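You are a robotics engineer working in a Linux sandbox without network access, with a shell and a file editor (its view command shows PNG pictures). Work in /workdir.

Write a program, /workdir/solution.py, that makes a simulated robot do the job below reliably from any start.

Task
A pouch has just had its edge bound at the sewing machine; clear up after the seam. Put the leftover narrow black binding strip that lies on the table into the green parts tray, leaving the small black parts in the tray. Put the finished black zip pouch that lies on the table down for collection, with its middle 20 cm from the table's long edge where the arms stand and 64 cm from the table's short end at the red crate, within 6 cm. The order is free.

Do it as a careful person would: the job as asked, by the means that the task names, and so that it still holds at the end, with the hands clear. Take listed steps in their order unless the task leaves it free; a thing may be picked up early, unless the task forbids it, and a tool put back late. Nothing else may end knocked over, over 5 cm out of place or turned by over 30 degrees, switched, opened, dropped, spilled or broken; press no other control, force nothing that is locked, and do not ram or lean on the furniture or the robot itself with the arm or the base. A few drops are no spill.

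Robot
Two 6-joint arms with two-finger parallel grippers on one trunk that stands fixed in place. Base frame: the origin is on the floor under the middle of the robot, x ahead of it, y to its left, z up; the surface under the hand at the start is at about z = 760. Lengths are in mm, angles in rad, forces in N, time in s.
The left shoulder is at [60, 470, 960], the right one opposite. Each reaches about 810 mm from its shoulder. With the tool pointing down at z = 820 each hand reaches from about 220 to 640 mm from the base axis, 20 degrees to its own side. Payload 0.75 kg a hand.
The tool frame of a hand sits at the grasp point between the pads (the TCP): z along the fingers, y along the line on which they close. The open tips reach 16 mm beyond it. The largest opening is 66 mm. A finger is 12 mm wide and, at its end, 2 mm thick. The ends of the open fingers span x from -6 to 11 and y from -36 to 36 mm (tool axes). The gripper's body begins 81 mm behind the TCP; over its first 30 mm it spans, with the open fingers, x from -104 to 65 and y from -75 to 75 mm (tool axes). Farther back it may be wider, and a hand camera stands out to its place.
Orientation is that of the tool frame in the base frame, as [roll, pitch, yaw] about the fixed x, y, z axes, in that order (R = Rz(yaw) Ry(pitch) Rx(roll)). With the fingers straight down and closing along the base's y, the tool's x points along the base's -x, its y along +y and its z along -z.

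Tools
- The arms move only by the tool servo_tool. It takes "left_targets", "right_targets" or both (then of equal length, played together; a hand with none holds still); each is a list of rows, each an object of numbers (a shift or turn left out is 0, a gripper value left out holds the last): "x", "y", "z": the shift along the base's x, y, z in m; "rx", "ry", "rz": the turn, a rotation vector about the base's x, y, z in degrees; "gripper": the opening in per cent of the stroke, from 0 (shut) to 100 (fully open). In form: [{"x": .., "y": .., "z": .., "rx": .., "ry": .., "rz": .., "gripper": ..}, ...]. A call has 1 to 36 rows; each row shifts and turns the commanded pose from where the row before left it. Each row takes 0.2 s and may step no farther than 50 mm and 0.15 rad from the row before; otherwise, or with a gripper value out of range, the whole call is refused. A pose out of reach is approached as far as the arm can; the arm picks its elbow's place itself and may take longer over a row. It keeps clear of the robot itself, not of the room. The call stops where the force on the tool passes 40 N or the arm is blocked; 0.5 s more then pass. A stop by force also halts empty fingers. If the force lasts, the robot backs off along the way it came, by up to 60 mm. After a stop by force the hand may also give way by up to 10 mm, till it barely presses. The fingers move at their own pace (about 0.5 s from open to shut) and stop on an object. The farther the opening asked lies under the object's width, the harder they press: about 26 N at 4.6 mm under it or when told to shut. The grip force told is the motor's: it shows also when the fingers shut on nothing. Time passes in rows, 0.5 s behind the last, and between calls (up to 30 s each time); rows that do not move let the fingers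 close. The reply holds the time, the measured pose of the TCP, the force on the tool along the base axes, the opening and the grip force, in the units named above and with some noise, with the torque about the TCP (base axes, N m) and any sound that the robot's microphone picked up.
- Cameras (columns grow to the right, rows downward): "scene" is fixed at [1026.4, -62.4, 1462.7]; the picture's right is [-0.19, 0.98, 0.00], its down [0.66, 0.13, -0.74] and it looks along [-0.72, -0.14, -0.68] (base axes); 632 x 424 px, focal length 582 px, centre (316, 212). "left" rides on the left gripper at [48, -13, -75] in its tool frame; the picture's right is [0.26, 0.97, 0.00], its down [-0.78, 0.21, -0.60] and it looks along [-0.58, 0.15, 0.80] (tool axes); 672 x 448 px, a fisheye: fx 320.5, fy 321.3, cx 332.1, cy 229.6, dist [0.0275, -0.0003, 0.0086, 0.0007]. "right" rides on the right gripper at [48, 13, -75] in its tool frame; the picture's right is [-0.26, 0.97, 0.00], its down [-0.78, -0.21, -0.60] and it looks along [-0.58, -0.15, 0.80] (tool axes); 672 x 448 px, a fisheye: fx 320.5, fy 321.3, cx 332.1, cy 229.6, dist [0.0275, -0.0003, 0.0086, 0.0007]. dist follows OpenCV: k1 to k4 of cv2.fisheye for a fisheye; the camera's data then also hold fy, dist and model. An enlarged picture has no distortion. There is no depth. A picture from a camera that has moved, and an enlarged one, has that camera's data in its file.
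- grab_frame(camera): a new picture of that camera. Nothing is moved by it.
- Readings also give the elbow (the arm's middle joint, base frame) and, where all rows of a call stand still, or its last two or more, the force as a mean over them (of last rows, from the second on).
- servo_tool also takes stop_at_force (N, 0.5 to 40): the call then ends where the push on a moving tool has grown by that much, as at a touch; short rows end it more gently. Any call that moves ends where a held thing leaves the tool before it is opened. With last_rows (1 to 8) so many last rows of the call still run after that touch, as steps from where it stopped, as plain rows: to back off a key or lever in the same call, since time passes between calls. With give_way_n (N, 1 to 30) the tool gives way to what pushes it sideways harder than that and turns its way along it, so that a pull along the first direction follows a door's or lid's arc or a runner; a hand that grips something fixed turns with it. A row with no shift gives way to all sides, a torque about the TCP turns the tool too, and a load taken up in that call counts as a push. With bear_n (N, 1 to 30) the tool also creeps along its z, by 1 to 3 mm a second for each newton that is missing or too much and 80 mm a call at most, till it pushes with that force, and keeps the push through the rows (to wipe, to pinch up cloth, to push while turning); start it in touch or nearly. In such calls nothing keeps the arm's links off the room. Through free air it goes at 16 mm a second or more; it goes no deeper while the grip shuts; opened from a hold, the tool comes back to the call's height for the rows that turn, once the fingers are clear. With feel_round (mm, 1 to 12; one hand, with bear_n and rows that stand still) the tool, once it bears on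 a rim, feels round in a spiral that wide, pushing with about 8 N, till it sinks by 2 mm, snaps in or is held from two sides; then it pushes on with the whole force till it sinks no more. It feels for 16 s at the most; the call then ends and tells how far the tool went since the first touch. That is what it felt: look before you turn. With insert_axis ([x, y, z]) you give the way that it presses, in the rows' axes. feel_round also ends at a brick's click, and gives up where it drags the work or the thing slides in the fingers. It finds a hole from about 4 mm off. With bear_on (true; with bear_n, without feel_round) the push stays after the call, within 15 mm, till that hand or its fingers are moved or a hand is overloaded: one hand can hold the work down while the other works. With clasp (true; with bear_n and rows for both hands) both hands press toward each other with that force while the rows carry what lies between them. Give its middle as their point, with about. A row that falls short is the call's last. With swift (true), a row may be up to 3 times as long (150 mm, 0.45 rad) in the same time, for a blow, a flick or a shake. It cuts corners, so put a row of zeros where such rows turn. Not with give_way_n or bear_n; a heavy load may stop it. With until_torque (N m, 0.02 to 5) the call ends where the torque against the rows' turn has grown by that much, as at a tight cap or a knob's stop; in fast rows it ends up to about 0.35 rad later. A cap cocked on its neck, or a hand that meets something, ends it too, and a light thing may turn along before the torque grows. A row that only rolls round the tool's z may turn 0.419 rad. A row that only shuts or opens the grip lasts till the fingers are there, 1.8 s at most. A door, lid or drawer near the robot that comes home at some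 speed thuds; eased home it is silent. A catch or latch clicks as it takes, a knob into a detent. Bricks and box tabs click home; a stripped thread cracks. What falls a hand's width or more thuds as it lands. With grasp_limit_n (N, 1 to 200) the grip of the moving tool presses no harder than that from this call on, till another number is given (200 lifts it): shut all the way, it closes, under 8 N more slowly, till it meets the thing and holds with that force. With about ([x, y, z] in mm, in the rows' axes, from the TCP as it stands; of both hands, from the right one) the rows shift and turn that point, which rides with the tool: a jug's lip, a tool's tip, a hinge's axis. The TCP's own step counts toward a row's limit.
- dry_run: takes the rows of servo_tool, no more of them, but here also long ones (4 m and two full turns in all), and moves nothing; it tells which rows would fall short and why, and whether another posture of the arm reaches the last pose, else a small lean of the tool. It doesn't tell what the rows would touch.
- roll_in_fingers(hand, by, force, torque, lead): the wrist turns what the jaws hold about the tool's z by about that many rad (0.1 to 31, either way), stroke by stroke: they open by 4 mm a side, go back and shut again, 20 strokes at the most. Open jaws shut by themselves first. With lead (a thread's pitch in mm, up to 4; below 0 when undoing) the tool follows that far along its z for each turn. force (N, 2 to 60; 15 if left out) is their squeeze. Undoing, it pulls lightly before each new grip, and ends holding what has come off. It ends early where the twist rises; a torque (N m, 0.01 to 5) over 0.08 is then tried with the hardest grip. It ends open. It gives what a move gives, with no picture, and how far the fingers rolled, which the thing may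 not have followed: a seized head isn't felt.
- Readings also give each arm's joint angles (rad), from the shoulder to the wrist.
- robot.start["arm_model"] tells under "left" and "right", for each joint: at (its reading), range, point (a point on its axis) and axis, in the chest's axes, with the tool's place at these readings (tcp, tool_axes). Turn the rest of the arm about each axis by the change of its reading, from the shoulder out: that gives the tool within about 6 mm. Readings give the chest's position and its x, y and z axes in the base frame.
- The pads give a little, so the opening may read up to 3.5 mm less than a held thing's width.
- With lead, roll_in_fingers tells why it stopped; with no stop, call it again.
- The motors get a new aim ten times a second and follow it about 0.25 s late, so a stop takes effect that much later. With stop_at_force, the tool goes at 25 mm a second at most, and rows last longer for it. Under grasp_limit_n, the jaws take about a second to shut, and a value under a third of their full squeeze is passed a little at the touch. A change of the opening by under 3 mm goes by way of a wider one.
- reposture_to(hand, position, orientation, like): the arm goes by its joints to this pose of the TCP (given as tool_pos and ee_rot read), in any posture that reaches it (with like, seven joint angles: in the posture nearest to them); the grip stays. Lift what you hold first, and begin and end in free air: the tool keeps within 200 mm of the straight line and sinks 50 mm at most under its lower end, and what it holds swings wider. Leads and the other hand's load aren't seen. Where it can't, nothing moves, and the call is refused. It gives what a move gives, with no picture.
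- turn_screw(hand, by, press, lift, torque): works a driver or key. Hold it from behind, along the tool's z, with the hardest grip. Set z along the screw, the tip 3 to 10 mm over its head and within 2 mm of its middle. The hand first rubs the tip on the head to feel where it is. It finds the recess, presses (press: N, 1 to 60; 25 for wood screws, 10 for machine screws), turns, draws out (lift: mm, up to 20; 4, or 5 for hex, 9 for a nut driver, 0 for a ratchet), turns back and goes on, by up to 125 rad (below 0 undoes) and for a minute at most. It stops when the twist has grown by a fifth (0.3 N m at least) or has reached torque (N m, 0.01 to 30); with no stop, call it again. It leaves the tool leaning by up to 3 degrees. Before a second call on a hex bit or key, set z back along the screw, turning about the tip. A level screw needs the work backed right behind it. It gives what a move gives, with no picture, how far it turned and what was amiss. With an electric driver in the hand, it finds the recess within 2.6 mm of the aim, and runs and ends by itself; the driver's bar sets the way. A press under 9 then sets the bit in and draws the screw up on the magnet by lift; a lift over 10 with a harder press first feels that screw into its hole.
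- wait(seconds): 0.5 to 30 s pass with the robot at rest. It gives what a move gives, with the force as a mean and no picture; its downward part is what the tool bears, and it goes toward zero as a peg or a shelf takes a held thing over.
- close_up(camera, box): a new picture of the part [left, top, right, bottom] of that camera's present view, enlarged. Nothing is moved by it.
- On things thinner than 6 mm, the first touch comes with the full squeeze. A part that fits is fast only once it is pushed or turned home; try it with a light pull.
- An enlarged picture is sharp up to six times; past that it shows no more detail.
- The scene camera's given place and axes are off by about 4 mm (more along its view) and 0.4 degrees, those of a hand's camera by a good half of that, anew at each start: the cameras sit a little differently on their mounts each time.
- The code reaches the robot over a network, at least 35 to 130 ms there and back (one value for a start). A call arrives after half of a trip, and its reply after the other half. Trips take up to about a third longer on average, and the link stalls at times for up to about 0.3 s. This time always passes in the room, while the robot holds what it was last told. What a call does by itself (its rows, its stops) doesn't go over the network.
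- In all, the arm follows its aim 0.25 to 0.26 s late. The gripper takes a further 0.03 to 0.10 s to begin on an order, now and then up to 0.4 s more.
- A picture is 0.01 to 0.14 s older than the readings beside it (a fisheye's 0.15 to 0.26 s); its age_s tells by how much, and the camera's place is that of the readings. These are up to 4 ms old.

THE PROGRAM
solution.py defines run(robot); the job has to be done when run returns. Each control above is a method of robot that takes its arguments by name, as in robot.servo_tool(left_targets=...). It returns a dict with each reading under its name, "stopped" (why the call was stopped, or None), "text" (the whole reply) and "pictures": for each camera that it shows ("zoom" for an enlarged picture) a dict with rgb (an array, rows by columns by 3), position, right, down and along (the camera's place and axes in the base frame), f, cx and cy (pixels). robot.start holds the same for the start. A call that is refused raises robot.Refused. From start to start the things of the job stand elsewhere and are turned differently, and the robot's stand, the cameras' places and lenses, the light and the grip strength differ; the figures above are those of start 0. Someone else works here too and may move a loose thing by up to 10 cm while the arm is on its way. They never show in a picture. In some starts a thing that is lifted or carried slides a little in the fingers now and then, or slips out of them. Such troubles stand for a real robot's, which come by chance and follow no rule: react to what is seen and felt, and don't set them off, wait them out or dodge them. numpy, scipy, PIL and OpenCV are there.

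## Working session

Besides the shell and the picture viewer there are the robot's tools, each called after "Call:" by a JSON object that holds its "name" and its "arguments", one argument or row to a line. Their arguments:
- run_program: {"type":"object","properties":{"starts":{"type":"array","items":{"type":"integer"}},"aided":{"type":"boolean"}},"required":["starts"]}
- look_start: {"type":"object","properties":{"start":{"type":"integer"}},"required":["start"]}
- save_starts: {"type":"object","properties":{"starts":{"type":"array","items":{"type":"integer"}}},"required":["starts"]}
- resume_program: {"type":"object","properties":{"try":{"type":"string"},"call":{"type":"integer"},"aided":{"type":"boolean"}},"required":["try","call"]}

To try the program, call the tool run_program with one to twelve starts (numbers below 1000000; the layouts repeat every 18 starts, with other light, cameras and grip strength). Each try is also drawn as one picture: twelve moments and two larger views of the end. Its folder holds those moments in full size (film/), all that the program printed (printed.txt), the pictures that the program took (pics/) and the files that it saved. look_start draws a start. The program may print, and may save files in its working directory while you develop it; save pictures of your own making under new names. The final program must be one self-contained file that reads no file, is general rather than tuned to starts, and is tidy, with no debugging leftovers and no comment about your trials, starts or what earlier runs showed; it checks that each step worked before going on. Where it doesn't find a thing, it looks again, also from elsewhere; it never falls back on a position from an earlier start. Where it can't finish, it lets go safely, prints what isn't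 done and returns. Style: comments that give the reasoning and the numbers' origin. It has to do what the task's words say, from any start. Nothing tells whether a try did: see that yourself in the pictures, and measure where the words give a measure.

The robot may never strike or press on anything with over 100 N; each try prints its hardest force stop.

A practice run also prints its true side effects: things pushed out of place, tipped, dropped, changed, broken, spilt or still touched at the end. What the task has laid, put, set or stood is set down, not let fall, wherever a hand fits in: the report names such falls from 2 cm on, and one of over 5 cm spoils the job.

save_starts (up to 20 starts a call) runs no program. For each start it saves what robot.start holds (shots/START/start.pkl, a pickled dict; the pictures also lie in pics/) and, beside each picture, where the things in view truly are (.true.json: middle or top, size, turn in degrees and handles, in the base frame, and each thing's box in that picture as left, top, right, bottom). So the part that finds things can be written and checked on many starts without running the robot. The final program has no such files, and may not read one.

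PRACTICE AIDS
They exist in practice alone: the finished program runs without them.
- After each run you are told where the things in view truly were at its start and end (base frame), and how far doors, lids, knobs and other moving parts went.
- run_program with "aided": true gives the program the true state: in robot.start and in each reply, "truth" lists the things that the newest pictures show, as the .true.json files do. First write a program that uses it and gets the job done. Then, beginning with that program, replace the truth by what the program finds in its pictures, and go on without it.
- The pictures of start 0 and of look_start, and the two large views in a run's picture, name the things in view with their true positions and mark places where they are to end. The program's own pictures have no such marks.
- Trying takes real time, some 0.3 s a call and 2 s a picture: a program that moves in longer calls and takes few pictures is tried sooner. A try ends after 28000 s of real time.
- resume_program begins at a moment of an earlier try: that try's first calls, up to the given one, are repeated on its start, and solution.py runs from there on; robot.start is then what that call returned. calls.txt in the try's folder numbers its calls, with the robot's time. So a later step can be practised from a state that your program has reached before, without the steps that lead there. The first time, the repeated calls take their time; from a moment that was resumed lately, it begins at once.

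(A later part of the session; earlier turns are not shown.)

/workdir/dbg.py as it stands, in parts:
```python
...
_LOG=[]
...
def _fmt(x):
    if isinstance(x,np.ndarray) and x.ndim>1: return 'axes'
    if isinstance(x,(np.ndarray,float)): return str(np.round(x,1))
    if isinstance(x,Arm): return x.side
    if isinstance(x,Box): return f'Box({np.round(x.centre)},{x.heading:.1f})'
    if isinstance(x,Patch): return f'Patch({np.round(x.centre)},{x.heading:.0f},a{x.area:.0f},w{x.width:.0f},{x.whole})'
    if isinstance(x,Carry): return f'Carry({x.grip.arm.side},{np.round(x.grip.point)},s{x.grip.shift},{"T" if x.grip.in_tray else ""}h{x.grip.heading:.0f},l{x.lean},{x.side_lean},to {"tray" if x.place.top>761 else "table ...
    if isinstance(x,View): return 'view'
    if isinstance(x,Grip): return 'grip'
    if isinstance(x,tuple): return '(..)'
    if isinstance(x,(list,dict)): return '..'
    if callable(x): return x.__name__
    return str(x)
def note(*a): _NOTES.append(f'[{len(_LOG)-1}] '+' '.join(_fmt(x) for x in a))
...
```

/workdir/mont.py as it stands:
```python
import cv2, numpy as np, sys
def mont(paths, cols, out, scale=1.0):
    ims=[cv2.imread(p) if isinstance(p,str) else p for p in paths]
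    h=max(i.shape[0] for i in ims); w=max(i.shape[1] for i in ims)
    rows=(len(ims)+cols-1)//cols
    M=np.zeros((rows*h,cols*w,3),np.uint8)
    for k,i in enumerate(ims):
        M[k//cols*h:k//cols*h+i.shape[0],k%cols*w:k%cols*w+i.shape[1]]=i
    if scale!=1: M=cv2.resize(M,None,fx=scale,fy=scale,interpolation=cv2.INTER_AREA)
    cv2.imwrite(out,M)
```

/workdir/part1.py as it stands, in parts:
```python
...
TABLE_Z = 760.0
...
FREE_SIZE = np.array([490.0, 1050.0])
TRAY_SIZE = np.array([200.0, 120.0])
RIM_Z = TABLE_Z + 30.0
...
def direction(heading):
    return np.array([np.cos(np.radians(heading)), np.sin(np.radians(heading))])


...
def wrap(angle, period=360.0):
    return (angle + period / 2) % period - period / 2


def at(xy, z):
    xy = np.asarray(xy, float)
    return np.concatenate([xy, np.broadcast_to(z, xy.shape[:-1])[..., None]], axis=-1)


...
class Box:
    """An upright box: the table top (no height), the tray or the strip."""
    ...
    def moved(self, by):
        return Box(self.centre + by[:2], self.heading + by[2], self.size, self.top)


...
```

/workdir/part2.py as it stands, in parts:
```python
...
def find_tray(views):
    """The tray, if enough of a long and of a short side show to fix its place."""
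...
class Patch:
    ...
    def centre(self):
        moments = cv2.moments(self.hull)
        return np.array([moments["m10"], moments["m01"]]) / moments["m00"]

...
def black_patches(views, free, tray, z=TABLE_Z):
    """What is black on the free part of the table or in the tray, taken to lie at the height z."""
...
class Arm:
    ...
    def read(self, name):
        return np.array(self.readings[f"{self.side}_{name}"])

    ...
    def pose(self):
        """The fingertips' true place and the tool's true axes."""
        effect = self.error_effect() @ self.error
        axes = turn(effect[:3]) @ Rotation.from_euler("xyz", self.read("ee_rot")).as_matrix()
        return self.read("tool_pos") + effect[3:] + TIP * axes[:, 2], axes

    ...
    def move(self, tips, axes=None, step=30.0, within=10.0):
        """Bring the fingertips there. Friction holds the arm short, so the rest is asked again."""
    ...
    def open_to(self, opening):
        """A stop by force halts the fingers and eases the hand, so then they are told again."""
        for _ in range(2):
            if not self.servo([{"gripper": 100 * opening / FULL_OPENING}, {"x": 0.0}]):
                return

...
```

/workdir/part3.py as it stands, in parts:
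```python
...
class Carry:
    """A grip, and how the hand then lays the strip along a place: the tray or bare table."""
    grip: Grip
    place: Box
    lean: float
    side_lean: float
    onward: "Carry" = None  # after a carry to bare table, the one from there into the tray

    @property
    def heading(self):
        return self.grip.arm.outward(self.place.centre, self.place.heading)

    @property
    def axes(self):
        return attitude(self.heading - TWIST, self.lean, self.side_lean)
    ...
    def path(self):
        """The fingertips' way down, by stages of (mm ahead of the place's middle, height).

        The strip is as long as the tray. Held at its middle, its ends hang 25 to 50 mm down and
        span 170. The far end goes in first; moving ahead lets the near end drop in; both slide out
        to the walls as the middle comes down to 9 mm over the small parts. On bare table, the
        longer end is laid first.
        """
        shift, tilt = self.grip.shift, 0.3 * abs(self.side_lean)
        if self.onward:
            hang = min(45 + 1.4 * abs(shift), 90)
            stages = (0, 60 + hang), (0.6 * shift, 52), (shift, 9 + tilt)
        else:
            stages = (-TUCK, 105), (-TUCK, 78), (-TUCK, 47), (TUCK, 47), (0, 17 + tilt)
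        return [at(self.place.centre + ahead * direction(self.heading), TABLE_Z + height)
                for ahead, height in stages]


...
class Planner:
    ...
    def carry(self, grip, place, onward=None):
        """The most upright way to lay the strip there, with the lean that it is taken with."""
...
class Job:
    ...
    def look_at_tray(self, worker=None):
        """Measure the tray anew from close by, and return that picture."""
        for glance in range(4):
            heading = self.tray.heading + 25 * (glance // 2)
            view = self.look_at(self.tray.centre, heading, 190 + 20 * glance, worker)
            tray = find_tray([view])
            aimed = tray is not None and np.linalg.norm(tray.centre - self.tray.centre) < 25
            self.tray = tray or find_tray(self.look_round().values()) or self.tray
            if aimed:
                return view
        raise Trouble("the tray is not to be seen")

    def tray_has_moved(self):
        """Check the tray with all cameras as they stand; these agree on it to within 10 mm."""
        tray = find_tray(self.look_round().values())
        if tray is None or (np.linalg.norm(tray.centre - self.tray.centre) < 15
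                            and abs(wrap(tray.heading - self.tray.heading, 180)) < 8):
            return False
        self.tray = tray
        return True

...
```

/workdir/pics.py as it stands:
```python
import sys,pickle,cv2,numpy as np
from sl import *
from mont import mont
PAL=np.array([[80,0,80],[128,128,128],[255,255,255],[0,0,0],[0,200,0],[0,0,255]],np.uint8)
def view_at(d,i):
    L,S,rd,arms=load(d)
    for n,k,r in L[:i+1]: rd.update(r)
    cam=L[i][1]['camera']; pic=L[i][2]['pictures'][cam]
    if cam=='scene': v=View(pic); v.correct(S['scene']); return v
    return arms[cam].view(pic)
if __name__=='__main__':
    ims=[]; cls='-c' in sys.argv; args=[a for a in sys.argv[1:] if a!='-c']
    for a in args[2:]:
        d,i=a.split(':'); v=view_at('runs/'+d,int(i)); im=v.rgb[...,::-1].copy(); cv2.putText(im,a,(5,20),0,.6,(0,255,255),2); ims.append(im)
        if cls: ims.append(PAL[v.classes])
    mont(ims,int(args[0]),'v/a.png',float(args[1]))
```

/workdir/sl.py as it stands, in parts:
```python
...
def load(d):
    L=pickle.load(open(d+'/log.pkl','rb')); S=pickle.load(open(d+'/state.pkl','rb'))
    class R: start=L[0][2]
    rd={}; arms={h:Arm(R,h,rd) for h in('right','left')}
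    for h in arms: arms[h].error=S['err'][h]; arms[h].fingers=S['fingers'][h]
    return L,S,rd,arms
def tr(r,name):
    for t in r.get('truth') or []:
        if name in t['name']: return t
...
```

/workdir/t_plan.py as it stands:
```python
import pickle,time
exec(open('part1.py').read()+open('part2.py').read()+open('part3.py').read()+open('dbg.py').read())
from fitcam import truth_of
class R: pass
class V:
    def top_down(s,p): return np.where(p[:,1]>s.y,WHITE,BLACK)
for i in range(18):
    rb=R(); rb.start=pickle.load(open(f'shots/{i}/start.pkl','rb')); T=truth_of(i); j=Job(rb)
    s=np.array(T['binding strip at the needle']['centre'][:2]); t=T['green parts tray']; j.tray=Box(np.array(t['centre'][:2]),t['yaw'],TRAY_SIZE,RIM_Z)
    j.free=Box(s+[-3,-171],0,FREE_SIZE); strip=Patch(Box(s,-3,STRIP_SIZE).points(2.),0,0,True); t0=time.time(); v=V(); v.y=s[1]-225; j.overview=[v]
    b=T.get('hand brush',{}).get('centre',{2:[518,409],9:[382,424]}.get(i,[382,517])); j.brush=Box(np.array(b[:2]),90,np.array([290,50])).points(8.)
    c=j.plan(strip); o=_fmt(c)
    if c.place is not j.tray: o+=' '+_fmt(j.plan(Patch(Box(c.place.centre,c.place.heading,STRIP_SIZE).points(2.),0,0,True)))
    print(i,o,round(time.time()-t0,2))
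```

```bash
cd /workdir; python summ.py 015; cat runs/015_*/printed.txt; python - <<'EOF'
import cProfile,pstats,io
src=open('t_plan.py').read().replace('range(18)','[2]')
pr=cProfile.Profile(); pr.enable(); exec(src,{'__name__':'x'}); pr.disable(); s=io.StringIO(); pstats.Stats(pr,stream=s).sort_stats('cumtime').print_stats(22); print('\n'.join(l[:130] for l in s.getvalue().split('\n') if '<string>' in l))
EOF
```

```text
144 L0:
  [26] r s0,h-5,l20,16,to tray open 1.8 hang [-102   10  -38] [ 65  -1 -41] end [-96   9 764] [ 95  -8 768] top 781 o1.8 in=True
  [66] pouch open 11.9 off [-5. 13.] top 791 stops []
148 L4:
  [27] r s0,h-6,l25,0,to table open 1.8 in=False
  [67] l s0,h7,l0,0,to tray open 1.9 hang [-97  14 -37] [ 67 -17 -23] end [-94  28 764] [ 95 -21 768] top 778 o1.5 in=True
  [106] pouch open 3.8 off [-8.  6.] top 792 stops []
150 L6:
  [32] r s-20,h-5,l25,0,to table open 1.9 in=False
  [65] l s0,h-36,l5,0,to tray open 1.3 TRAYMOVED hang [-70  15 -45] [ 93 -13 -20] end [-93  32 764] [ 95 -21 768] top 779 o1.4 in=True
  [104] pouch open 2.9 off [-7. 14.] top 790 stops []
151 L7:
  [26] r s0,h-6,l20,0,to table open 1.8 in=False
  [62] l s0,h-102,l0,8,to tray open 1.2 hang [-97 -15 -39] [ 70  -5 -29] end [-94 -18 764] [ 96  -7 766] top 788 o1.2 in=True
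  [97] pouch open 7.7 off [-6. 17.] top 791 stops []
154 L10:
  [28] r s0,h-5,l25,0,to tray open 2.2 hang [-102   14  -21] [ 55   7 -63] end [-95  19 768] [ 96  14 764] top 779 o2.2 in=True
  [69] pouch open 4.1 off [-8. 19.] top 793 stops []
156 L12:
  [25] r s0,h-5,l0,0,to table open 1.7 in=False
  [57] l s0,h-61,l20,0,to tray open 1.8 hang [-100   -1  -21] [ 77 -14 -31] end [-96  -1 764] [ 96 -12 767] top 779 o1.8 in=True
  [96] pouch open 3.8 off [-7.  8.] top 791 stops []
160 L16:
  [25] r s-20,h-5,l25,0,to table open 2.0 in=False
  [59] l s0,h-28,l5,0,to tray open 1.4 hang [-94 -38   5] [ 71  27 -13] end [-92 -26 764] [ 95   5 767] top 778 o1.4 in=True
  [96] pouch open 8.9 off [-12.  13.] top 789 stops []Traceback (most recent call last):
  File "<stdin>", line 3, in <module>
  File "<string>", line 2, in <module>
  File "<string>", line 675, in <module>
    return wrap(cls)
    return _process_class(cls, init, repr, eq, order, unsafe_hash,
                          frozen, match_args, kw_only, slots,
                          weakref_slot)
    and _is_type(type, cls, dataclasses, dataclasses.KW_ONLY,
        ~~~~~~~~^^^^^^^^^^^^^^^^^^^^^^^^^^^^^^^^^^^^^^^^^^^^^
                 _is_kw_only))):
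                 ^^^^^^^^^^^^
    ns = sys.modules.get(cls.__module__).__dict__
         ^^^^^^^^^^^^^^^^^^^^^^^^^^^^^^^^^^^^^^^^
AttributeError: 'NoneType' object has no attribute '__dict__'. Did you mean: '__dir__'?
```

```bash
cd /workdir && sed -i 's/    onward: "Carry" = None  # after/    onward: object = None  # after/' part3.py && grep -E 'tray' runs/015_start150/notes.txt | grep -vE '^\[[0-9]+\] (plan|pinch|lay)' | cut -c1-150; python - <<'EOF'
import cProfile,pstats,io
src=open('t_plan.py').read().replace('range(18)','[2]')
pr=cProfile.Profile(); pr.enable(); exec(src,{'__name__':'x'}); pr.disable(); s=io.StringIO(); pstats.Stats(pr,stream=s).sort_stats('cumtime').print_stats(22); print('\n'.join(l[:130] for l in s.getvalue().split('\n') if '<string>' in l))
EOF
cat > t_moved.py <<'EOF'
import glob
from pics import *
for d in sorted(glob.glob('runs/01[45]_start*')):
  L,S,rd,arms=load(d); t=tr(L[0][2],'green parts')
  for name,a,i,res,(c,h) in S['ev']:
    if name!='tray_has_moved': continue
    V=[view_at(d,j) for j in(i-2,i-1,i)]; o=f'{d[-3:]} {i} {res:5s} held {(c-t["centre"][:2]).round()}'
    for vs in([V[0]],[V[1]],[V[2]],V):
        b=find_tray(vs); o+=' | '+('None' if b is None else f'{(b.centre-t["centre"][:2]).round()} {wrap(b.heading-t["yaw"],180):.0f}')
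    print(o)
EOF
python t_moved.py
```

```text
[39] tray_has_moved from 36 -> False Box([474. 135.],60.6) cpu1.0
[49] look_at_tray from 46 -> view Box([475. 138.],59.6) cpu0.8
[53] look_at_tray left from 51 -> view Box([474. 146.],60.4) cpu0.6
[72] tray_has_moved from 69 -> True Box([466. 129.],61.0) cpu1.4
[88] look_at_tray from 86 -> view Box([473. 146.],60.6) cpu0.6
2 Carry(right,[498. -19.],s0,h-3,l25,0,to table[390.   0.]h0) Carry(left,[390.   0.],s0,h0,l0,0,to tray[515. 164.]h-14) 4.52
        2    0.000    0.000    4.518    2.259 <string>:1167(g)
        2    0.000    0.000    4.514    2.257 <string>:956(plan)
      349    0.005    0.000    4.059    0.012 <string>:758(direct)
      699    0.066    0.000    4.055    0.006 <string>:748(carry)
        1    0.003    0.003    4.047    4.047 <string>:764(relay)
    11670    0.239    0.000    2.231    0.000 <string>:696(path)
    19948    0.155    0.000    1.345    0.000 <string>:721(fits)
      700    0.019    0.000    1.209    0.002 <string>:729(leans)
    65349    0.301    0.000    1.064    0.000 <string>:60(at)
     5489    0.372    0.000    1.028    0.000 <string>:74(gaps)
    70024    0.037    0.000    0.860    0.000 <string>:684(heading)
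    70754    0.099    0.000    0.833    0.000 <string>:492(outward)
   141508    0.221    0.000    0.688    0.000 <string>:489(bearing)
128 39 False held [1. 7.] | [ 0. -1.] -1 | [-5. -9.] -1 | [-3. -1.] -1 | [-3. -1.] -1
130 33 False held [-5.  6.] | [-3.  3.] 1 | [-4. -0.] 1 | [-5.  5.] -0 | [-5.  4.] -0
130 61 False held [-6.  2.] | [-2.  2.] 0 | [-4. -0.] 0 | [-7.  7.] 0 | [-5.  6.] -0
130 97 False held [-5.  5.] | [-2.  2.] -0 | [-3. -0.] -1 | None | [-3.  1.] -1
132 43 False held [2. 4.] | None | [-2. -2.] -1 | [0. 4.] -1 | [-0.  4.] -1
132 71 False held [ 2. 10.] | [-3.  3.] -0 | [-2. -2.] -0 | [-1.  8.] -1 | [-1.  8.] -0
132 108 False held [-1.  6.] | [-3.  2.] 0 | [-3. -1.] 1 | None | [-2. -0.] -1
133 36 False held [-3. -2.] | [-3. -1.] 0 | [-4. -6.] -1 | [ -2. -10.] -0 | [-4. -6.] -1
135 33 False held [ 0. -2.] | [-2.  0.] 1 | [1. 4.] 1 | [-4.  1.] 0 | [1. 4.] 0
135 67 False held [0. 2.] | [-1.  1.] -0 | [ 3. -8.] 1 | None | [ 0. -0.] 0
137 34 False held [3. 7.] | [3. 1.] -0 | [ 9. 14.] -1 | [2. 3.] 1 | [2. 3.] 1
138 34 False held [2. 3.] | [-4.  1.] 0 | [-4.  2.] 0 | [-5.  2.] 1 | [-4.  2.] 0
140 30 False held [-4. -1.] | [-5. -0.] -0 | [-5. -3.] -1 | [ -1. -12.] -0 | [-5. -7.] 2
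140 68 False held [-3.  8.] | [-4.  0.] -1 | [-5. -5.] -0 | None | [-3.  3.] -0
144 33 False held [-2.  6.] | [-5.  2.] 0 | [3. 7.] 0 | [-3. -6.] 1 | [5. 5.] -2
148 33 False held [ 1. -2.] | [ 1. -1.] 0 | [-1. -1.] -1 | [-1. -1.] -0 | [-1. -1.] -1
148 75 False held [-1.  4.] | [ 1. -0.] 0 | [  1. -10.] 1 | None | [-2. -4.] -0
150 39 False held [-0. -2.] | [-1.  1.] 0 | [-7. -4.] -0 | [-3.  1.] -0 | [-6. -2.] -0
150 72 True  held [-8. -8.] | [-2. -0.] 0 | [ -5. -12.] 3 | None | [-8. -8.] -0
151 34 False held [-9. -3.] | [-8. -4.] -1 | [-9. -4.] 0 | [-5.  6.] -1 | [-9. -4.] 0
151 69 False held [-2. -7.] | [-10.  -4.] -1 | [-4. -0.] 0 | None | [-2. -7.] -1
154 36 False held [-0. -6.] | [-5. -1.] -0 | [ -2. -12.] -1 | [-2. -8.] 0 | [-1. -8.] -1
156 32 False held [-4.  6.] | [-4.  6.] -0 | [-8.  6.] 1 | [-7. 15.] 3 | [-5.  7.] 1
156 64 False held [2. 2.] | [-4.  6.] -0 | [-5.  1.] 1 | None | [-4. -0.] 2
160 33 False held [-4.  3.] | [-4.  3.] -0 | [ 4. -0.] -1 | [-5. -2.] -0 | [-3. -1.] -0
160 66 False held [ 3. 10.] | [-5.  3.] -0 | [2. 6.] -1 | None | [-4.  3.] 0
```

```bash
cd /workdir && python - <<'EOF'
s=open('part3.py').read()
s=s.replace('''        """Check the tray with all cameras as they stand; these agree on it to within 10 mm."""''','''        """Check the tray with all cameras as they stand; these agree on it to within 20 mm."""''')
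s=s.replace("np.linalg.norm(tray.centre - self.tray.centre) < 15\n","np.linalg.norm(tray.centre - self.tray.centre) < 25\n")
s=s.replace('''        return [at(self.place.centre + ahead * direction(self.heading), TABLE_Z + height)
                for ahead, height in stages]''','''        ahead, height = np.transpose(stages)
        return at(self.place.centre + np.outer(ahead, direction(self.heading)), TABLE_Z + height)''')
open('part3.py','w').write(s)
EOF
cat > faults.py <<'EOF'


_F={(451,47):'drop0 pdrop',(397,68):'drop.5 pmove',(393,13):'smove cling',(475,11):'tmove',(408,27):'along38',(381,73):'side55',(412,116):'drop.75b',(497,141):'along-38'}
_DONE=set()
def _has(n):
    t=[x for x in _LOG[0][2]['truth'] if 'green parts' in x['name']][0]
    f=_F.get(tuple(int(round(v)) for v in t['centre'][:2]),'').split()
    m=[x for x in f if x.startswith(n) and x not in _DONE]
    return m[0] if m else None
def _use(f): _DONE.add(f); note('FAULT',f)
_ct=Job.carry_to; _S={}
def _carry_to(arm,tips,axes,step,within):
    f=_has('drop') if step==20 else _has('pdrop') if step==12 and np.linalg.norm(tips[:2]-arm.pose()[0][:2])>100 else None
    if f and not(f.endswith('b') and arm.side=='right'):
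        _use(f); part=0.5 if f=='pdrop' else float(f[4:].rstrip('b')); p,R=arm.pose()
        arm.move(p+part*(tips-p),R if part<0.6 else axes,step,within); arm.open_to(30); arm.open_to(0)
    _ct(arm,tips,axes,step,within)
Job.carry_to=staticmethod(_carry_to)
_se=Job.search
def _search(self,find,*a):
    p=_se(self,find,*a); f=_has('smove') if find is find_strip else _has('pmove')
    if f: _use(f); p=replace(p,points=p.points+[-35,-55])
    return p
Job.search=_search
_ls=Job.lay_strip; _path=Carry.path
def _lay(self,strip,carry):
    f=None if carry.onward else _has('tmove') or _has('along') or _has('side')
    if f=='tmove': _use(f); self.tray=self.tray.moved(np.array([-50,-45,0])); carry=replace(carry,place=self.tray)
    elif f:
        _use(f); b=float(f[5:])*direction(carry.heading) if f[0]=='a' else float(f[4:])*direction(carry.heading-90)
        Carry.path=lambda s:_path(s)+at(b,0.0)
    try: return _ls(self,strip,carry)
    finally: Carry.path=_path
Job.lay_strip=_lay
_rp=Job.release_pouch; _bs=black_share
def _release(self,arm):
    global black_share
    f=_has('cling')
    if f:
        _use(f); n=[1.0,1.0]
        black_share=lambda v,xy:(n.pop() if n else _bs(v,xy))
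    try: return _rp(self,arm)
    finally: black_share=_bs
Job.release_pouch=_release
EOF
cat part1.py part2.py part3.py dbg.py faults.py > solution.py; python t_plan.py | awk '{print $1,$NF}' | tr '\n' ';'; python -c "import runpy;runpy.run_path('solution.py')"
```

```text
0 0.05;1 0.04;2 3.91;3 0.03;4 2.75;5 0.03;6 2.87;7 2.38;8 0.04;9 3.52;10 1.88;11 2.45;12 2.78;13 0.03;14 3.22;15 4.39;16 3.47;17 3.82;
```

Call:
{"name": "run_program", "arguments": {
  "starts": [162,163,165,167,170,175,171,166],
  "aided": true
}}

```text
start 162: the program ran to its end; ended at 179 s after 122 calls; force stops 0; side effects: none; picture: runs/016_start162/film.png
truly, at the start (base frame, mm): binding strip at the needle middle [498.0, -119.0, 761.0]; green parts tray middle [451.0, 47.0, 775.0], turned 8.0 degrees; pouch at the needle middle [570.0, -440.0, 766.0]; table back strip top [382.0, -130.0, 760.0], turned 90.0 degrees; black strap slider middle [418.0, 69.0, 766.0], turned 119.0 degrees; black strap slider middle [425.0, 17.0, 766.0], turned 8.0 degrees; black strap slider middle [467.0, 76.0, 766.0], turned 156.0 degrees; black strap slider middle [474.0, 24.0, 766.0], turned 45.0 degrees; black strap slider middle [517.0, 82.0, 766.0], turned -167.0 degrees; black strap slider middle [524.0, 31.0, 766.0], turned 82.0 degrees; hand brush middle [428.0, 309.0, 799.0], turned 90.0 degrees; red thread cone middle [610.0, 365.0, 890.0], turned 90.0 degrees
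truly, at the end (base frame, mm): binding strip at the needle middle [451.0, 55.0, 773.0]; green parts tray middle [451.0, 47.0, 775.0], turned 8.0 degrees; pouch at the needle middle [449.0, -191.0, 766.0]; table back strip top [382.0, -130.0, 760.0], turned 90.0 degrees; hand brush middle [428.0, 309.0, 799.0], turned 90.0 degrees; red thread cone middle [610.0, 365.0, 890.0], turned 90.0 degrees; black strap slider middle [418.0, 69.0, 766.0], turned 119.0 degrees; black strap slider middle [467.0, 76.0, 766.0], turned 156.0 degrees
truly, parts that move: presser foot lifter turns from 0 (shut) to 85 (open) degrees: 84.5 at the start, 84.5 to 84.5 on the way, 84.5 at the end; foot pressure knob turns from -180 (shut) to 180 (open) degrees: 0 at the start, 0 to 0 on the way, 0 at the end; presser foot slides from 0 (shut) to 14 (open) mm: 11.7 at the start, 11.7 to 11.7 on the way, 11.7 at the end; needle lamp switch turns from -40 (shut) to 40 (open) degrees: -40 at the start, -40 to -40 on the way, -40 at the end; bobbin cover plate slides from 0 (shut) to 58 (open) mm: 0 at the start, 0 to 0 on the way, 0 at the end; needle bar slides from -1 (shut) to 34 (open) mm: 0 at the start, 0 to 0 on the way, 0 at the end
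Strip, to be tried again: it has slipped out of the fingers
Pouch, to be tried again: it has slipped out of the fingers

start 163: the program ran to its end; ended at 282 s after 201 calls; force stops 0; side effects: none; picture: runs/016_start163/film.png
truly, at the start (base frame, mm): binding strip at the needle middle [498.0, -69.0, 761.0]; green parts tray middle [397.0, 68.0, 775.0], turned -158.0 degrees; pouch at the needle middle [570.0, -390.0, 766.0]; table back strip top [382.0, -80.0, 760.0], turned 90.0 degrees; black strap slider middle [369.0, 84.0, 766.0], turned -120.0 degrees; black strap slider middle [322.0, 65.0, 766.0], turned -84.0 degrees; black strap slider middle [415.0, 104.0, 766.0], turned -157.0 degrees; black strap slider middle [388.0, 36.0, 766.0], turned -10.0 degrees; black strap slider middle [342.0, 17.0, 766.0], turned 28.0 degrees; black strap slider middle [435.0, 55.0, 766.0], turned -46.0 degrees; hand brush middle [434.0, 359.0, 799.0], turned 90.0 degrees; red thread cone middle [610.0, 415.0, 890.0], turned 90.0 degrees
truly, at the end (base frame, mm): binding strip at the needle middle [394.0, 73.0, 771.0]; green parts tray middle [394.0, 74.0, 775.0], turned -156.0 degrees; pouch at the needle middle [440.0, -139.0, 766.0]; table back strip top [382.0, -80.0, 760.0], turned 90.0 degrees; hand brush middle [434.0, 359.0, 799.0], turned 90.0 degrees; red thread cone middle [610.0, 415.0, 890.0], turned 90.0 degrees; black strap slider middle [410.0, 110.0, 766.0], turned -156.0 degrees; black strap slider middle [365.0, 89.0, 766.0], turned -119.0 degrees; black strap slider middle [319.0, 69.0, 766.0], turned -82.0 degrees; black strap slider middle [432.0, 62.0, 766.0], turned -45.0 degrees; black strap slider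 middle [386.0, 42.0, 766.0], turned -8.0 degrees
truly, parts that move: presser foot lifter turns from 0 (shut) to 85 (open) degrees: 84.5 at the start, 84.5 to 84.5 on the way, 84.5 at the end; foot pressure knob turns from -180 (shut) to 180 (open) degrees: 0 at the start, 0 to 0 on the way, 0 at the end; needle lamp switch turns from -40 (shut) to 40 (open) degrees: -40 at the start, -40 to -40 on the way, -40 at the end; thread take-up lever turns from -2 (shut) to 66 (open) degrees: 0 at the start, 0 to 0 on the way, 0 at the end; presser foot slides from 0 (shut) to 14 (open) mm: 11.7 at the start, 11.7 to 11.7 on the way, 11.7 at the end; needle bar slides from -1 (shut) to 34 (open) mm: 0 at the start, 0 to 0 on the way, 0 at the end; bobbin cover plate slides from 0 (shut) to 58 (open) mm: 0 at the start, 0 to 0 on the way, 0 at the end
Strip, to be tried again: it has slipped out of the fingers
Pouch, to be tried again: it clings to the fingers

start 165: the program ran to its end; ended at 171 s after 107 calls; force stops 0; side effects: none; picture: runs/016_start165/film.png
truly, at the start (base frame, mm): binding strip at the needle middle [548.0, -119.0, 761.0]; green parts tray middle [393.0, 13.0, 775.0], turned -20.0 degrees; pouch at the needle middle [620.0, -440.0, 766.0]; table back strip top [432.0, -130.0, 760.0], turned 90.0 degrees; black strap slider middle [374.0, 48.0, 766.0], turned 91.0 degrees; black strap slider middle [356.0, -1.0, 766.0], turned -20.0 degrees; black strap slider middle [421.0, 31.0, 766.0], turned 128.0 degrees; black strap slider middle [403.0, -18.0, 766.0], turned 17.0 degrees; black strap slider middle [468.0, 14.0, 766.0], turned 165.0 degrees; hand brush middle [432.0, 270.0, 799.0], turned 90.0 degrees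; black strap slider middle [450.0, -35.0, 766.0], turned 54.0 degrees; red thread cone middle [660.0, 365.0, 890.0], turned 90.0 degrees
truly, at the end (base frame, mm): binding strip at the needle middle [393.0, 15.0, 772.0]; green parts tray middle [393.0, 13.0, 775.0], turned -20.0 degrees; pouch at the needle middle [489.0, -180.0, 765.0]; table back strip top [432.0, -130.0, 760.0], turned 90.0 degrees; hand brush middle [432.0, 270.0, 799.0], turned 90.0 degrees; red thread cone middle [660.0, 365.0, 890.0], turned 90.0 degrees; black strap slider middle [374.0, 48.0, 766.0], turned 91.0 degrees
truly, parts that move: presser foot lifter turns from 0 (shut) to 85 (open) degrees: 84.5 at the start, 84.5 to 84.5 on the way, 84.5 at the end; presser foot slides from 0 (shut) to 14 (open) mm: 11.7 at the start, 11.7 to 11.7 on the way, 11.7 at the end; foot pressure knob turns from -180 (shut) to 180 (open) degrees: 0 at the start, 0 to 0 on the way, 0 at the end; bobbin cover plate slides from 0 (shut) to 58 (open) mm: 0 at the start, 0 to 0 on the way, 0 at the end; needle lamp switch turns from -40 (shut) to 40 (open) degrees: -40 at the start, -40 to -40 on the way, -40 at the end; needle bar slides from -1 (shut) to 34 (open) mm: 0 at the start, 0 to 0 on the way, 0 at the end; thread take-up lever turns from -2 (shut) to 66 (open) degrees: 0 at the start, 0 to 0 on the way, 0 at the end
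Strip, to be tried again: it is no longer where it was seen

start 167: the program ran to its end; ended at 140 s after 89 calls; force stops 0; side effects: none; picture: runs/016_start167/film.png
truly, at the start (base frame, mm): binding strip at the needle middle [548.0, -119.0, 761.0]; green parts tray middle [475.0, 11.0, 775.0], turned -16.0 degrees; pouch at the needle middle [620.0, -440.0, 766.0]; table back strip top [432.0, -130.0, 760.0], turned 90.0 degrees; black strap slider middle [453.0, 44.0, 766.0], turned 96.0 degrees; black strap slider middle [439.0, -6.0, 766.0], turned -15.0 degrees; black strap slider middle [501.0, 31.0, 766.0], turned 132.0 degrees; black strap slider middle [487.0, -19.0, 766.0], turned 22.0 degrees; black strap slider middle [549.0, 17.0, 766.0], turned 170.0 degrees; black strap slider middle [536.0, -33.0, 766.0], turned 58.0 degrees; hand brush middle [354.0, 309.0, 799.0], turned 90.0 degrees; presser foot lifter middle [815.0, -205.0, 902.0], turned to 84.5 degrees (shut 0.0, open 85.0)
truly, at the end (base frame, mm): binding strip at the needle middle [479.0, 20.0, 772.0]; green parts tray middle [475.0, 11.0, 775.0], turned -16.0 degrees; pouch at the needle middle [489.0, -191.0, 765.0]; table back strip top [432.0, -130.0, 760.0], turned 90.0 degrees; hand brush middle [354.0, 309.0, 799.0], turned 90.0 degrees; red thread cone middle [660.0, 365.0, 890.0], turned 90.0 degrees
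truly, parts that move: presser foot lifter turns from 0 (shut) to 85 (open) degrees: 84.5 at the start, 84.5 to 84.5 on the way, 84.5 at the end; foot pressure knob turns from -180 (shut) to 180 (open) degrees: 0 at the start, 0 to 0 on the way, 0 at the end; needle lamp switch turns from -40 (shut) to 40 (open) degrees: -40 at the start, -40 to -40 on the way, -40 at the end; bobbin winder spindle turns from 0 (shut) to 360 (open) degrees: 0 at the start, 0 to 0 on the way, 0 at the end; presser foot slides from 0 (shut) to 14 (open) mm: 11.7 at the start, 11.7 to 11.7 on the way, 11.7 at the end; needle bar slides from -1 (shut) to 34 (open) mm: 0 at the start, 0 to 0 on the way, 0 at the end; bobbin cover plate slides from 0 (shut) to 58 (open) mm: 0 at the start, 0 to 0 on the way, 0 at the end

start 170: the program ran to its end; ended at 203 s after 153 calls; force stops 0; side effects: none; picture: runs/016_start170/film.png
truly, at the start (base frame, mm): binding strip at the needle middle [548.0, -119.0, 761.0]; green parts tray middle [408.0, 27.0, 775.0], turned -147.0 degrees; pouch at the needle middle [620.0, -440.0, 766.0]; table back strip top [432.0, -130.0, 760.0], turned 90.0 degrees; black strap slider middle [377.0, 38.0, 766.0], turned -110.0 degrees; black strap slider middle [335.0, 11.0, 766.0], turned -73.0 degrees; black strap slider middle [419.0, 65.0, 766.0], turned -147.0 degrees; black strap slider middle [405.0, -6.0, 766.0], turned 1.0 degrees; black strap slider middle [363.0, -32.0, 766.0], turned 38.0 degrees; black strap slider middle [447.0, 21.0, 766.0], turned -36.0 degrees; hand brush middle [328.0, 309.0, 799.0], turned 90.0 degrees; red thread cone middle [660.0, 365.0, 890.0], turned 90.0 degrees
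truly, at the end (base frame, mm): binding strip at the needle middle [405.0, 32.0, 771.0]; green parts tray middle [408.0, 27.0, 775.0], turned -147.0 degrees; pouch at the needle middle [485.0, -189.0, 765.0]; table back strip top [432.0, -130.0, 760.0], turned 90.0 degrees; hand brush middle [328.0, 309.0, 799.0], turned 90.0 degrees; red thread cone middle [660.0, 365.0, 890.0], turned 90.0 degrees
truly, parts that move: presser foot lifter turns from 0 (shut) to 85 (open) degrees: 84.5 at the start, 84.5 to 84.5 on the way, 84.5 at the end; foot pressure knob turns from -180 (shut) to 180 (open) degrees: 0 at the start, 0 to 0 on the way, 0 at the end; presser foot slides from 0 (shut) to 14 (open) mm: 11.7 at the start, 11.7 to 11.7 on the way, 11.7 at the end; needle lamp switch turns from -40 (shut) to 40 (open) degrees: -40 at the start, -40 to -40 on the way, -40 at the end; bobbin cover plate slides from 0 (shut) to 58 (open) mm: 0 at the start, 0 to 0 on the way, 0 at the end; needle bar slides from -1 (shut) to 34 (open) mm: 0 at the start, 0 to 0 on the way, 0 at the end; thread take-up lever turns from -2 (shut) to 66 (open) degrees: 0 at the start, 0 to 0 on the way, 0 at the end; lower tension knob turns from -150 (shut) to 150 (open) degrees: 0 at the start, 0 to 0 on the way, 0 at the end
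Strip, to be tried again: the pinch is empty

start 175: the program ran to its end; ended at 137 s after 88 calls; force stops 0; side effects: none; picture: runs/016_start175/film.png
truly, at the start (base frame, mm): binding strip at the needle middle [548.0, -119.0, 761.0]; green parts tray middle [381.0, 73.0, 775.0], turned -2.0 degrees; pouch at the needle middle [620.0, -440.0, 766.0]; table back strip top [432.0, -130.0, 760.0], turned 90.0 degrees; black strap slider middle [352.0, 100.0, 766.0], turned 109.0 degrees; black strap slider middle [350.0, 48.0, 766.0], turned -2.0 degrees; black strap slider middle [402.0, 98.0, 766.0], turned 146.0 degrees; black strap slider middle [400.0, 46.0, 766.0], turned 35.0 degrees; black strap slider middle [452.0, 97.0, 766.0], turned -177.0 degrees; black strap slider middle [450.0, 45.0, 766.0], turned 72.0 degrees; hand brush middle [432.0, 353.0, 799.0], turned 90.0 degrees; presser foot lifter middle [815.0, -205.0, 902.0], turned to 84.5 degrees (shut 0.0, open 85.0)
truly, at the end (base frame, mm): binding strip at the needle middle [360.0, -5.0, 776.0]; green parts tray middle [365.0, 38.0, 775.0], turned 2.0 degrees; pouch at the needle middle [492.0, -193.0, 766.0]; table back strip top [432.0, -130.0, 760.0], turned 90.0 degrees; hand brush middle [432.0, 353.0, 799.0], turned 90.0 degrees; red thread cone middle [660.0, 365.0, 890.0], turned 90.0 degrees
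truly, parts that move: presser foot lifter turns from 0 (shut) to 85 (open) degrees: 84.5 at the start, 84.5 to 84.5 on the way, 84.5 at the end; foot pressure knob turns from -180 (shut) to 180 (open) degrees: 0 at the start, 0 to 0 on the way, 0 at the end; presser foot slides from 0 (shut) to 14 (open) mm: 11.7 at the start, 11.7 to 11.7 on the way, 11.7 at the end; needle lamp switch turns from -40 (shut) to 40 (open) degrees: -40 at the start, -40 to -40 on the way, -40 at the end; bobbin cover plate slides from 0 (shut) to 58 (open) mm: 0 at the start, 0 to 0 on the way, 0 at the end; needle bar slides from -1 (shut) to 34 (open) mm: 0 at the start, 0 to 0 on the way, 0 at the end; thread take-up lever turns from -2 (shut) to 66 (open) degrees: 0 at the start, 0 to 0 on the way, 0 at the end
Not done: putting the strip into the tray: no hand can take it from where it lies

start 171: the program ran to its end; ended at 238 s after 168 calls; force stops 0; side effects: none; picture: runs/016_start171/film.png
truly, at the start (base frame, mm): binding strip at the needle middle [498.0, -119.0, 761.0]; green parts tray middle [412.0, 116.0, 775.0], turned 11.0 degrees; pouch at the needle middle [570.0, -440.0, 766.0]; table back strip top [382.0, -130.0, 760.0], turned 90.0 degrees; black strap slider middle [378.0, 136.0, 766.0], turned 122.0 degrees; black strap slider middle [388.0, 85.0, 766.0], turned 11.0 degrees; black strap slider middle [427.0, 145.0, 766.0], turned 159.0 degrees; black strap slider middle [437.0, 94.0, 766.0], turned 48.0 degrees; black strap slider middle [476.0, 155.0, 766.0], turned -164.0 degrees; black strap slider middle [486.0, 104.0, 766.0], turned 85.0 degrees; hand brush middle [382.0, 424.0, 799.0], turned 90.0 degrees;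 presser foot lifter middle [765.0, -205.0, 902.0], turned to 84.5 degrees (shut 0.0, open 85.0)
truly, at the end (base frame, mm): binding strip at the needle middle [410.0, 131.0, 774.0]; green parts tray middle [412.0, 116.0, 775.0], turned 11.0 degrees; pouch at the needle middle [438.0, -188.0, 766.0]; table back strip top [382.0, -130.0, 760.0], turned 90.0 degrees; hand brush middle [382.0, 424.0, 799.0], turned 90.0 degrees; red thread cone middle [610.0, 365.0, 890.0], turned 90.0 degrees; black strap slider middle [378.0, 136.0, 766.0], turned 122.0 degrees; black strap slider middle [427.0, 145.0, 766.0], turned 159.0 degrees; black strap slider middle [476.0, 155.0, 766.0], turned -164.0 degrees; black strap slider middle [388.0, 85.0, 766.0], turned 11.0 degrees; black strap slider middle [437.0, 94.0, 766.0], turned 48.0 degrees; black strap slider middle [486.0, 104.0, 766.0], turned 85.0 degrees
truly, parts that move: presser foot lifter turns from 0 (shut) to 85 (open) degrees: 84.5 at the start, 84.5 to 84.5 on the way, 84.5 at the end; bobbin winder latch turns from -35 (shut) to 10 (open) degrees: -35 at the start, -35 to -35 on the way, -35 at the end; foot pressure knob turns from -180 (shut) to 180 (open) degrees: 0 at the start, 0 to 0 on the way, 0 at the end; needle lamp switch turns from -40 (shut) to 40 (open) degrees: -40 at the start, -40 to -40 on the way, -40 at the end; presser foot slides from 0 (shut) to 14 (open) mm: 11.7 at the start, 11.7 to 11.7 on the way, 11.7 at the end; bobbin cover plate slides from 0 (shut) to 58 (open) mm: 0 at the start, 0 to 0 on the way, 0 at the end; needle bar slides from -1 (shut) to 34 (open) mm: 0 at the start, 0 to 0 on the way, 0 at the end; bobbin winder spindle turns from 0 (shut) to 360 (open)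 degrees: 0 at the start, 0 to 0 on the way, 0 at the end
Strip, to be tried again: it has slipped out of the fingers

start 166: the program ran to its end; ended at 223 s after 140 calls; force stops 0; side effects: none; picture: runs/016_start166/film.png
truly, at the start (base frame, mm): binding strip at the needle middle [498.0, -19.0, 761.0]; green parts tray middle [497.0, 141.0, 775.0], turned -97.0 degrees; pouch at the needle middle [570.0, -340.0, 766.0]; table back strip top [382.0, -30.0, 760.0], turned 90.0 degrees; hand brush middle [382.0, 348.0, 799.0], turned 90.0 degrees; black strap slider middle [475.0, 174.0, 766.0], turned -97.0 degrees; black strap slider middle [469.0, 124.0, 766.0], turned -60.0 degrees; black strap slider middle [463.0, 75.0, 766.0], turned -23.0 degrees; black strap slider middle [526.0, 168.0, 766.0], turned 14.0 degrees; black strap slider middle [520.0, 118.0, 766.0], turned 51.0 degrees; black strap slider middle [515.0, 68.0, 766.0], turned 88.0 degrees; red thread cone middle [610.0, 465.0, 890.0], turned 90.0 degrees; presser foot lifter middle [765.0, -105.0, 902.0], turned to 84.5 degrees (shut 0.0, open 85.0)
truly, at the end (base frame, mm): binding strip at the needle middle [497.0, 183.0, 780.0]; green parts tray middle [497.0, 141.0, 775.0], turned -97.0 degrees; pouch at the needle middle [445.0, -87.0, 765.0]; table back strip top [382.0, -30.0, 760.0], turned 90.0 degrees; hand brush middle [382.0, 348.0, 799.0], turned 90.0 degrees; red thread cone middle [610.0, 465.0, 890.0], turned 90.0 degrees; black strap slider middle [475.0, 174.0, 766.0], turned -97.0 degrees; black strap slider middle [526.0, 168.0, 766.0], turned 14.0 degrees; black strap slider middle [469.0, 124.0, 766.0], turned -60.0 degrees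; black strap slider middle [520.0, 118.0, 766.0], turned 51.0 degrees
truly, parts that move: presser foot lifter turns from 0 (shut) to 85 (open) degrees: 84.5 at the start, 84.5 to 84.5 on the way, 84.5 at the end; presser foot slides from 0 (shut) to 14 (open) mm: 11.7 at the start, 11.7 to 11.7 on the way, 11.7 at the end; walking foot slides from -10 (shut) to 10 (open) mm: 0 at the start, 0 to 0 on the way, 0 at the end; foot pressure knob turns from -180 (shut) to 180 (open) degrees: 0 at the start, 0 to 0 on the way, 0 at the end; bobbin cover plate slides from 0 (shut) to 58 (open) mm: 0 at the start, 0 to 0 on the way, 0 at the end; needle bar slides from -1 (shut) to 34 (open) mm: 0 at the start, 0 to 0 on the way, 0 at the end; bobbin winder spindle turns from 0 (shut) to 360 (open) degrees: 0 at the start, 0 to 0 on the way, 0 at the end; bobbin winder latch turns from -35 (shut) to 10 (open) degrees: -35 at the start, -35 to -35 on the way, -35 at the end
Not done: putting the strip into the tray: it is nowhere to be seen
```

```bash
cd /workdir; python summ.py 016 | cut -c1-150; sed -n '/lay_strip/,$p' runs/016_start163/notes.txt | cut -c1-165 | grep -vE 'plan_pouch|tray_has|under_hand'; echo; sed -n '/FAULT/,$p' runs/016_start166/notes.txt | cut -c1-170 | head -8
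```

```text
162 L0:
  [25] r s0,h-6,l20,16,to tray open 1.5
   lay_strip RAISED Trouble('it has slipped out of the fingers') end [ -76 -157  761] [ 120 -191  760] top 770 o0.0
  [48] r s0,h-3,l20,16,to tray open 1.6 hang [-103   23  -26] [ 68   7 -43] end [-95  20 764] [ 96  -2 764] top 784 o1.6 in=True
  [84] pouch open 12.0
  [107] pouch open 8.1 off [-1.  9.] top 792 stops []
163 L1:
  [26] r s0,h-7,l15,16,to tray open 1.9
   lay_strip RAISED Trouble('it has slipped out of the fingers') end [-74 -41 794] [ 100 -128  760] top 795 o0.0 in=False
  [52] r s20,h-3,l20,0,to table open 1.6
  [83] r s0,h4,l15,16,to tray open 1.7 hang [-97   9 -21] [ 86 -18 -27] end [-97   8 768] [ 93 -21 766] top 778 o1.6 in=True
  [122] pouch open 6.4
   release_pouch RAISED Trouble('it clings to the fingers')
  [187] pouch open 2.4 off [-10.  11.] top 793 stops []
165 L3:
   strip_under_hand RAISED Trouble('it is no longer where it was seen')
   pinch_strip RAISED Trouble('it is no longer where it was seen')
  [18] r s0,h-5,l0,8,to tray open 66.2 in=False
  [38] r s0,h-5,l10,8,to tray open 2.1 hang [-109   10  -28] [ 52   7 -55] end [-96   7 764] [ 96  -3 768] top 783 o2.1 in=True
  [76] pouch open 2.4 off [-11.  20.] top 789 stops []
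166 L4:
  [25] r s-20,h-5,l20,0,to table open 1.7 in=False
  [63] l s0,h-5,l0,0,to tray open 1.3 hang [-149   -1  -14] [ 26 -21 -28] end [-138    7  791] [ 55 -21 766] top 793 o1.2 in=False
   search RAISED Trouble('it is nowhere to be seen')
   stow_strip RAISED Trouble('it is nowhere to be seen')
  [127] pouch open 4.3 off [-5. 13.] top 790 stops []
167 L5:
  [29] r s0,h-5,l10,16,to tray open 1.6 TRAYMOVED hang [-92  15 -31] [ 77  11 -36] end [-97  10 764] [ 96   9 764] top 783 o1.6 in=True
  [75] pouch open 3.5 off [-11.   9.] top 792 stops []
170 L8:
  [27] r s0,h-6,l15,0,to tray open 1.5 hang [-69   4 -33] [101  -8 -37] end [-63   7 766] [129  -9 798] top 799 o1.5 in=False
   pinch_strip RAISED Trouble('the pinch is empty')
  [58] r s-75,Th29,l10,0,to table open 0.0 in=False
  [72] r s0,Th25,l25,0,to table open 1.9
  [103] r s0,h-3,l15,0,to tray open 2.2 hang [-98  -7 -26] [ 67  15 -47] end [-96   3 766] [ 95  14 764] top 780 o1.7 in=True
  [139] pouch open 10.9 off [-15.  11.] top 791 stops []
171 L9:
  [26] r s0,h-5,l0,8,to table open 1.8 in=False
  [59] l s0,h-14,l0,0,to tray open 1.8
   lay_strip RAISED Trouble('it has slipped out of the fingers') end [-122  -10  796] [ 72 -45 768] top 797 o0.0 in=False
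  [78] l s-20,Th-4,l0,-8,to table open 1.4 in=False
  [113] l s0,h-11,l0,0,to tray open 1.6 hang [-107   23  -12] [ 73  12 -33] end [-96  19 764] [ 96  10 764] top 786 o1.6 in=True
  [153] pouch open 10.6 off [-12.  12.] top 792 stops []
175 L13:
  [27] r s0,h-6,l10,16,to tray open 2.0 hang [-103  -58  -37] [ 59 -73 -44] end [-103  -45  792] [ 92 -41 769] top 793 o1.5 in=False
   plan RAISED Trouble('no hand can take it from where it lies')
   stow_strip RAISED Trouble('no hand can take it from where it lies')
  [75] pouch open 10.4 off [-8.  7.] top 792 stops []
[32] lay_strip Patch([498. -65.],-5,a3936,w21,True) Carry(right,[498. -64.],s0,h-7,l15,16,to tray[400.  69.]h22) from 26 RAISED Trouble('it has slipped out of the fi
[37] look_at_tray from 34 -> view Box([393.  67.],22.5) cpu0.7
[37] strip_is_in from 34 -> False cpu0.8
[40] search find_strip Box([445.  -2.],-7.4) 170 right from 37 -> Patch([445.  -9.],-1,a3168,w24,True) cpu0.3
[40] plan Patch([445.  -9.],-1,a3168,w24,True) from 40 -> Carry(right,[467.  -8.],s20,h-3,l20,0,to table[ 390. -180.]h0) cpu1.5
[52] pinch_strip Patch([445.  -9.],-1,a3168,w24,True) Carry(right,[467.  -8.],s20,h-3,l20,0,to table[ 390. -180.]h0) 1 from 40 -> None cpu0.4
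[62] lay_strip Patch([445.  -9.],-1,a3168,w24,True) Carry(right,[467.  -8.],s20,h-3,l20,0,to table[ 390. -180.]h0) from 52 -> Carry(right,[467.  -8.],s20,h-3,l20,0,t
[68] search find_strip Box([ 410. -180.],-12.8) 170 right from 66 -> Patch([ 368. -178.],5,a3268,w22,True) cpu0.3
[68] plan Patch([ 368. -178.],5,a3268,w22,True) from 68 -> Carry(right,[ 369. -177.],s0,h4,l10,16,to tray[393.  67.]h23) cpu0.0
[70] look_at_tray right from 68 -> view Box([389.  79.],25.1) cpu0.7
[70] plan Patch([ 368. -178.],5,a3268,w22,True) from 70 -> Carry(right,[ 369. -177.],s0,h4,l15,16,to tray[389.  79.]h25) cpu0.0
[83] pinch_strip Patch([ 368. -178.],5,a3268,w22,True) Carry(right,[ 369. -177.],s0,h4,l15,16,to tray[389.  79.]h25) 2 from 70 -> None cpu0.4
[99] lay_strip Patch([ 368. -178.],5,a3268,w22,True) Carry(right,[ 369. -177.],s0,h4,l15,16,to tray[389.  79.]h25) from 83 -> Carry(right,[ 369. -177.],s0,h4,l15,16,
[105] look_at_tray from 102 -> view Box([389.  72.],24.6) cpu0.7
[105] strip_is_in from 102 -> True cpu0.8
[105] stow_strip from 10 -> None cpu9.6
[105] glimpse find_pouch from 105 -> Patch([ 570. -399.],13,a31792,w86,True) cpu0.5
[108] search find_pouch Patch([ 570. -399.],13,a31792,w86,True) 300 from 105 -> Patch([ 571. -397.],-11,a43220,w200,True) cpu0.3
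[108] FAULT pmove
[122] pinch_pouch Patch([ 536. -452.],-11,a43220,w200,True) right axes from 108 -> None cpu0.2
[168] release_pouch right from 127 RAISED Trouble('it clings to the fingers')
[174] search find_pouch Box([ 443. -149.],0.0) 300 from 170 -> Patch([479. -95.],-4,a42044,w194,True) cpu0.7
[187] pinch_pouch Patch([479. -95.],-4,a42044,w194,True) right axes from 174 -> None cpu0.2
[197] release_pouch right from 193 -> None cpu0.2
[200] search find_pouch Box([ 446. -148.],0.0) 300 from 198 -> Patch([ 438. -143.],-1,a42024,w194,True) cpu0.3
[200] place_pouch from 105 -> None cpu3.5
[201] clear_hands from 200 -> None cpu0.0

[63] FAULT along-38
[70] tray_has_moved from 67 -> False Box([494. 148.],83.2) cpu1.1
[76] lay_strip Patch([382.  -2.],-5,a3476,w24,True) Carry(left,[386.  -2.],s0,h-5,l0,0,to tray[494. 148.]h-97) from 63 -> Carry(left,[386.  -2.],s0,h-5,l0,0,to tray[494. 
[82] look_at_tray from 80 -> view Box([495. 151.],83.3) cpu0.7
[82] strip_is_in from 80 -> False cpu0.9
[111] search find_strip Box([500. 183.],-109.3) 170 left from 82 RAISED Trouble('it is nowhere to be seen')
[111] stow_strip from 10 RAISED Trouble('it is nowhere to be seen')
[111] glimpse find_pouch from 111 -> Patch([ 571. -346.],-6,a40032,w190,True) cpu0.4
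```

```bash
cd /workdir && sed -n '/FAULT/,$p' runs/016_start175/notes.txt | cut -c1-170 | sed -n '4,7p'; python - <<'EOF'
from sl import *
for d,a,b in(('166',82,96),('175',44,54)):
    L=load('runs/016_start'+d)[0]; print([i for i in range(a,b) if L[i][0]=='grab_frame'])
EOF
```

```text
[53] look_at_tray from 48 -> view Box([364.  38.],2.0) cpu1.3
[53] strip_is_in from 48 -> False cpu1.5
[56] search find_strip Box([377.  19.],-17.3) 170 right from 53 -> Patch([361.   3.],1,a3896,w24,True) cpu0.3
[56] plan Patch([361.   3.],1,a3896,w24,True) from 56 RAISED Trouble('no hand can take it from where it lies')
[82, 84, 86, 88, 91, 94]
[51, 53]
```

```bash
cd /workdir && python pics.py 4 0.5 -c 016_start166:82 016_start166:84 016_start166:86 016_start175:56; python - <<'EOF'
from pics import *
d='runs/016_start166'; L,S,rd,arms=load(d); free=Box(*S['free'],FREE_SIZE); tray=Box(np.array([495.,151]),83.3,TRAY_SIZE,RIM_Z)
print(free.centre+FREE_SIZE/2)
for i in(82,84,86,88): print(i,[(p.centre.round(),p.area,round(p.width),p.whole) for p in black_patches([view_at(d,i)],free,tray)])
EOF
```

```text
[735.91696846 309.36484985]
82 [(array([480., 139.]), np.float64(1904.0), 23, np.True_), (array([ 572., -324.]), np.float64(25028.0), 88, np.False_), (array([518., 259.]), np.float64(1532.0), 26, np.False_)]
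84 [(array([ 564., -320.]), np.float64(17448.0), 85, np.False_), (array([477., 139.]), np.float64(2012.0), 24, np.True_), (array([516., 255.]), np.float64(1552.0), 26, np.True_)]
86 [(array([ 553., -351.]), np.float64(25524.0), 82, np.False_), (array([478., 134.]), np.float64(1884.0), 22, np.True_), (array([517., 253.]), np.float64(1460.0), 26, np.False_)]
88 [(array([ 559., -347.]), np.float64(27792.0), 83, np.False_), (array([478., 137.]), np.float64(1844.0), 22, np.True_), (array([516., 258.]), np.float64(1480.0), 26, np.True_)]
```

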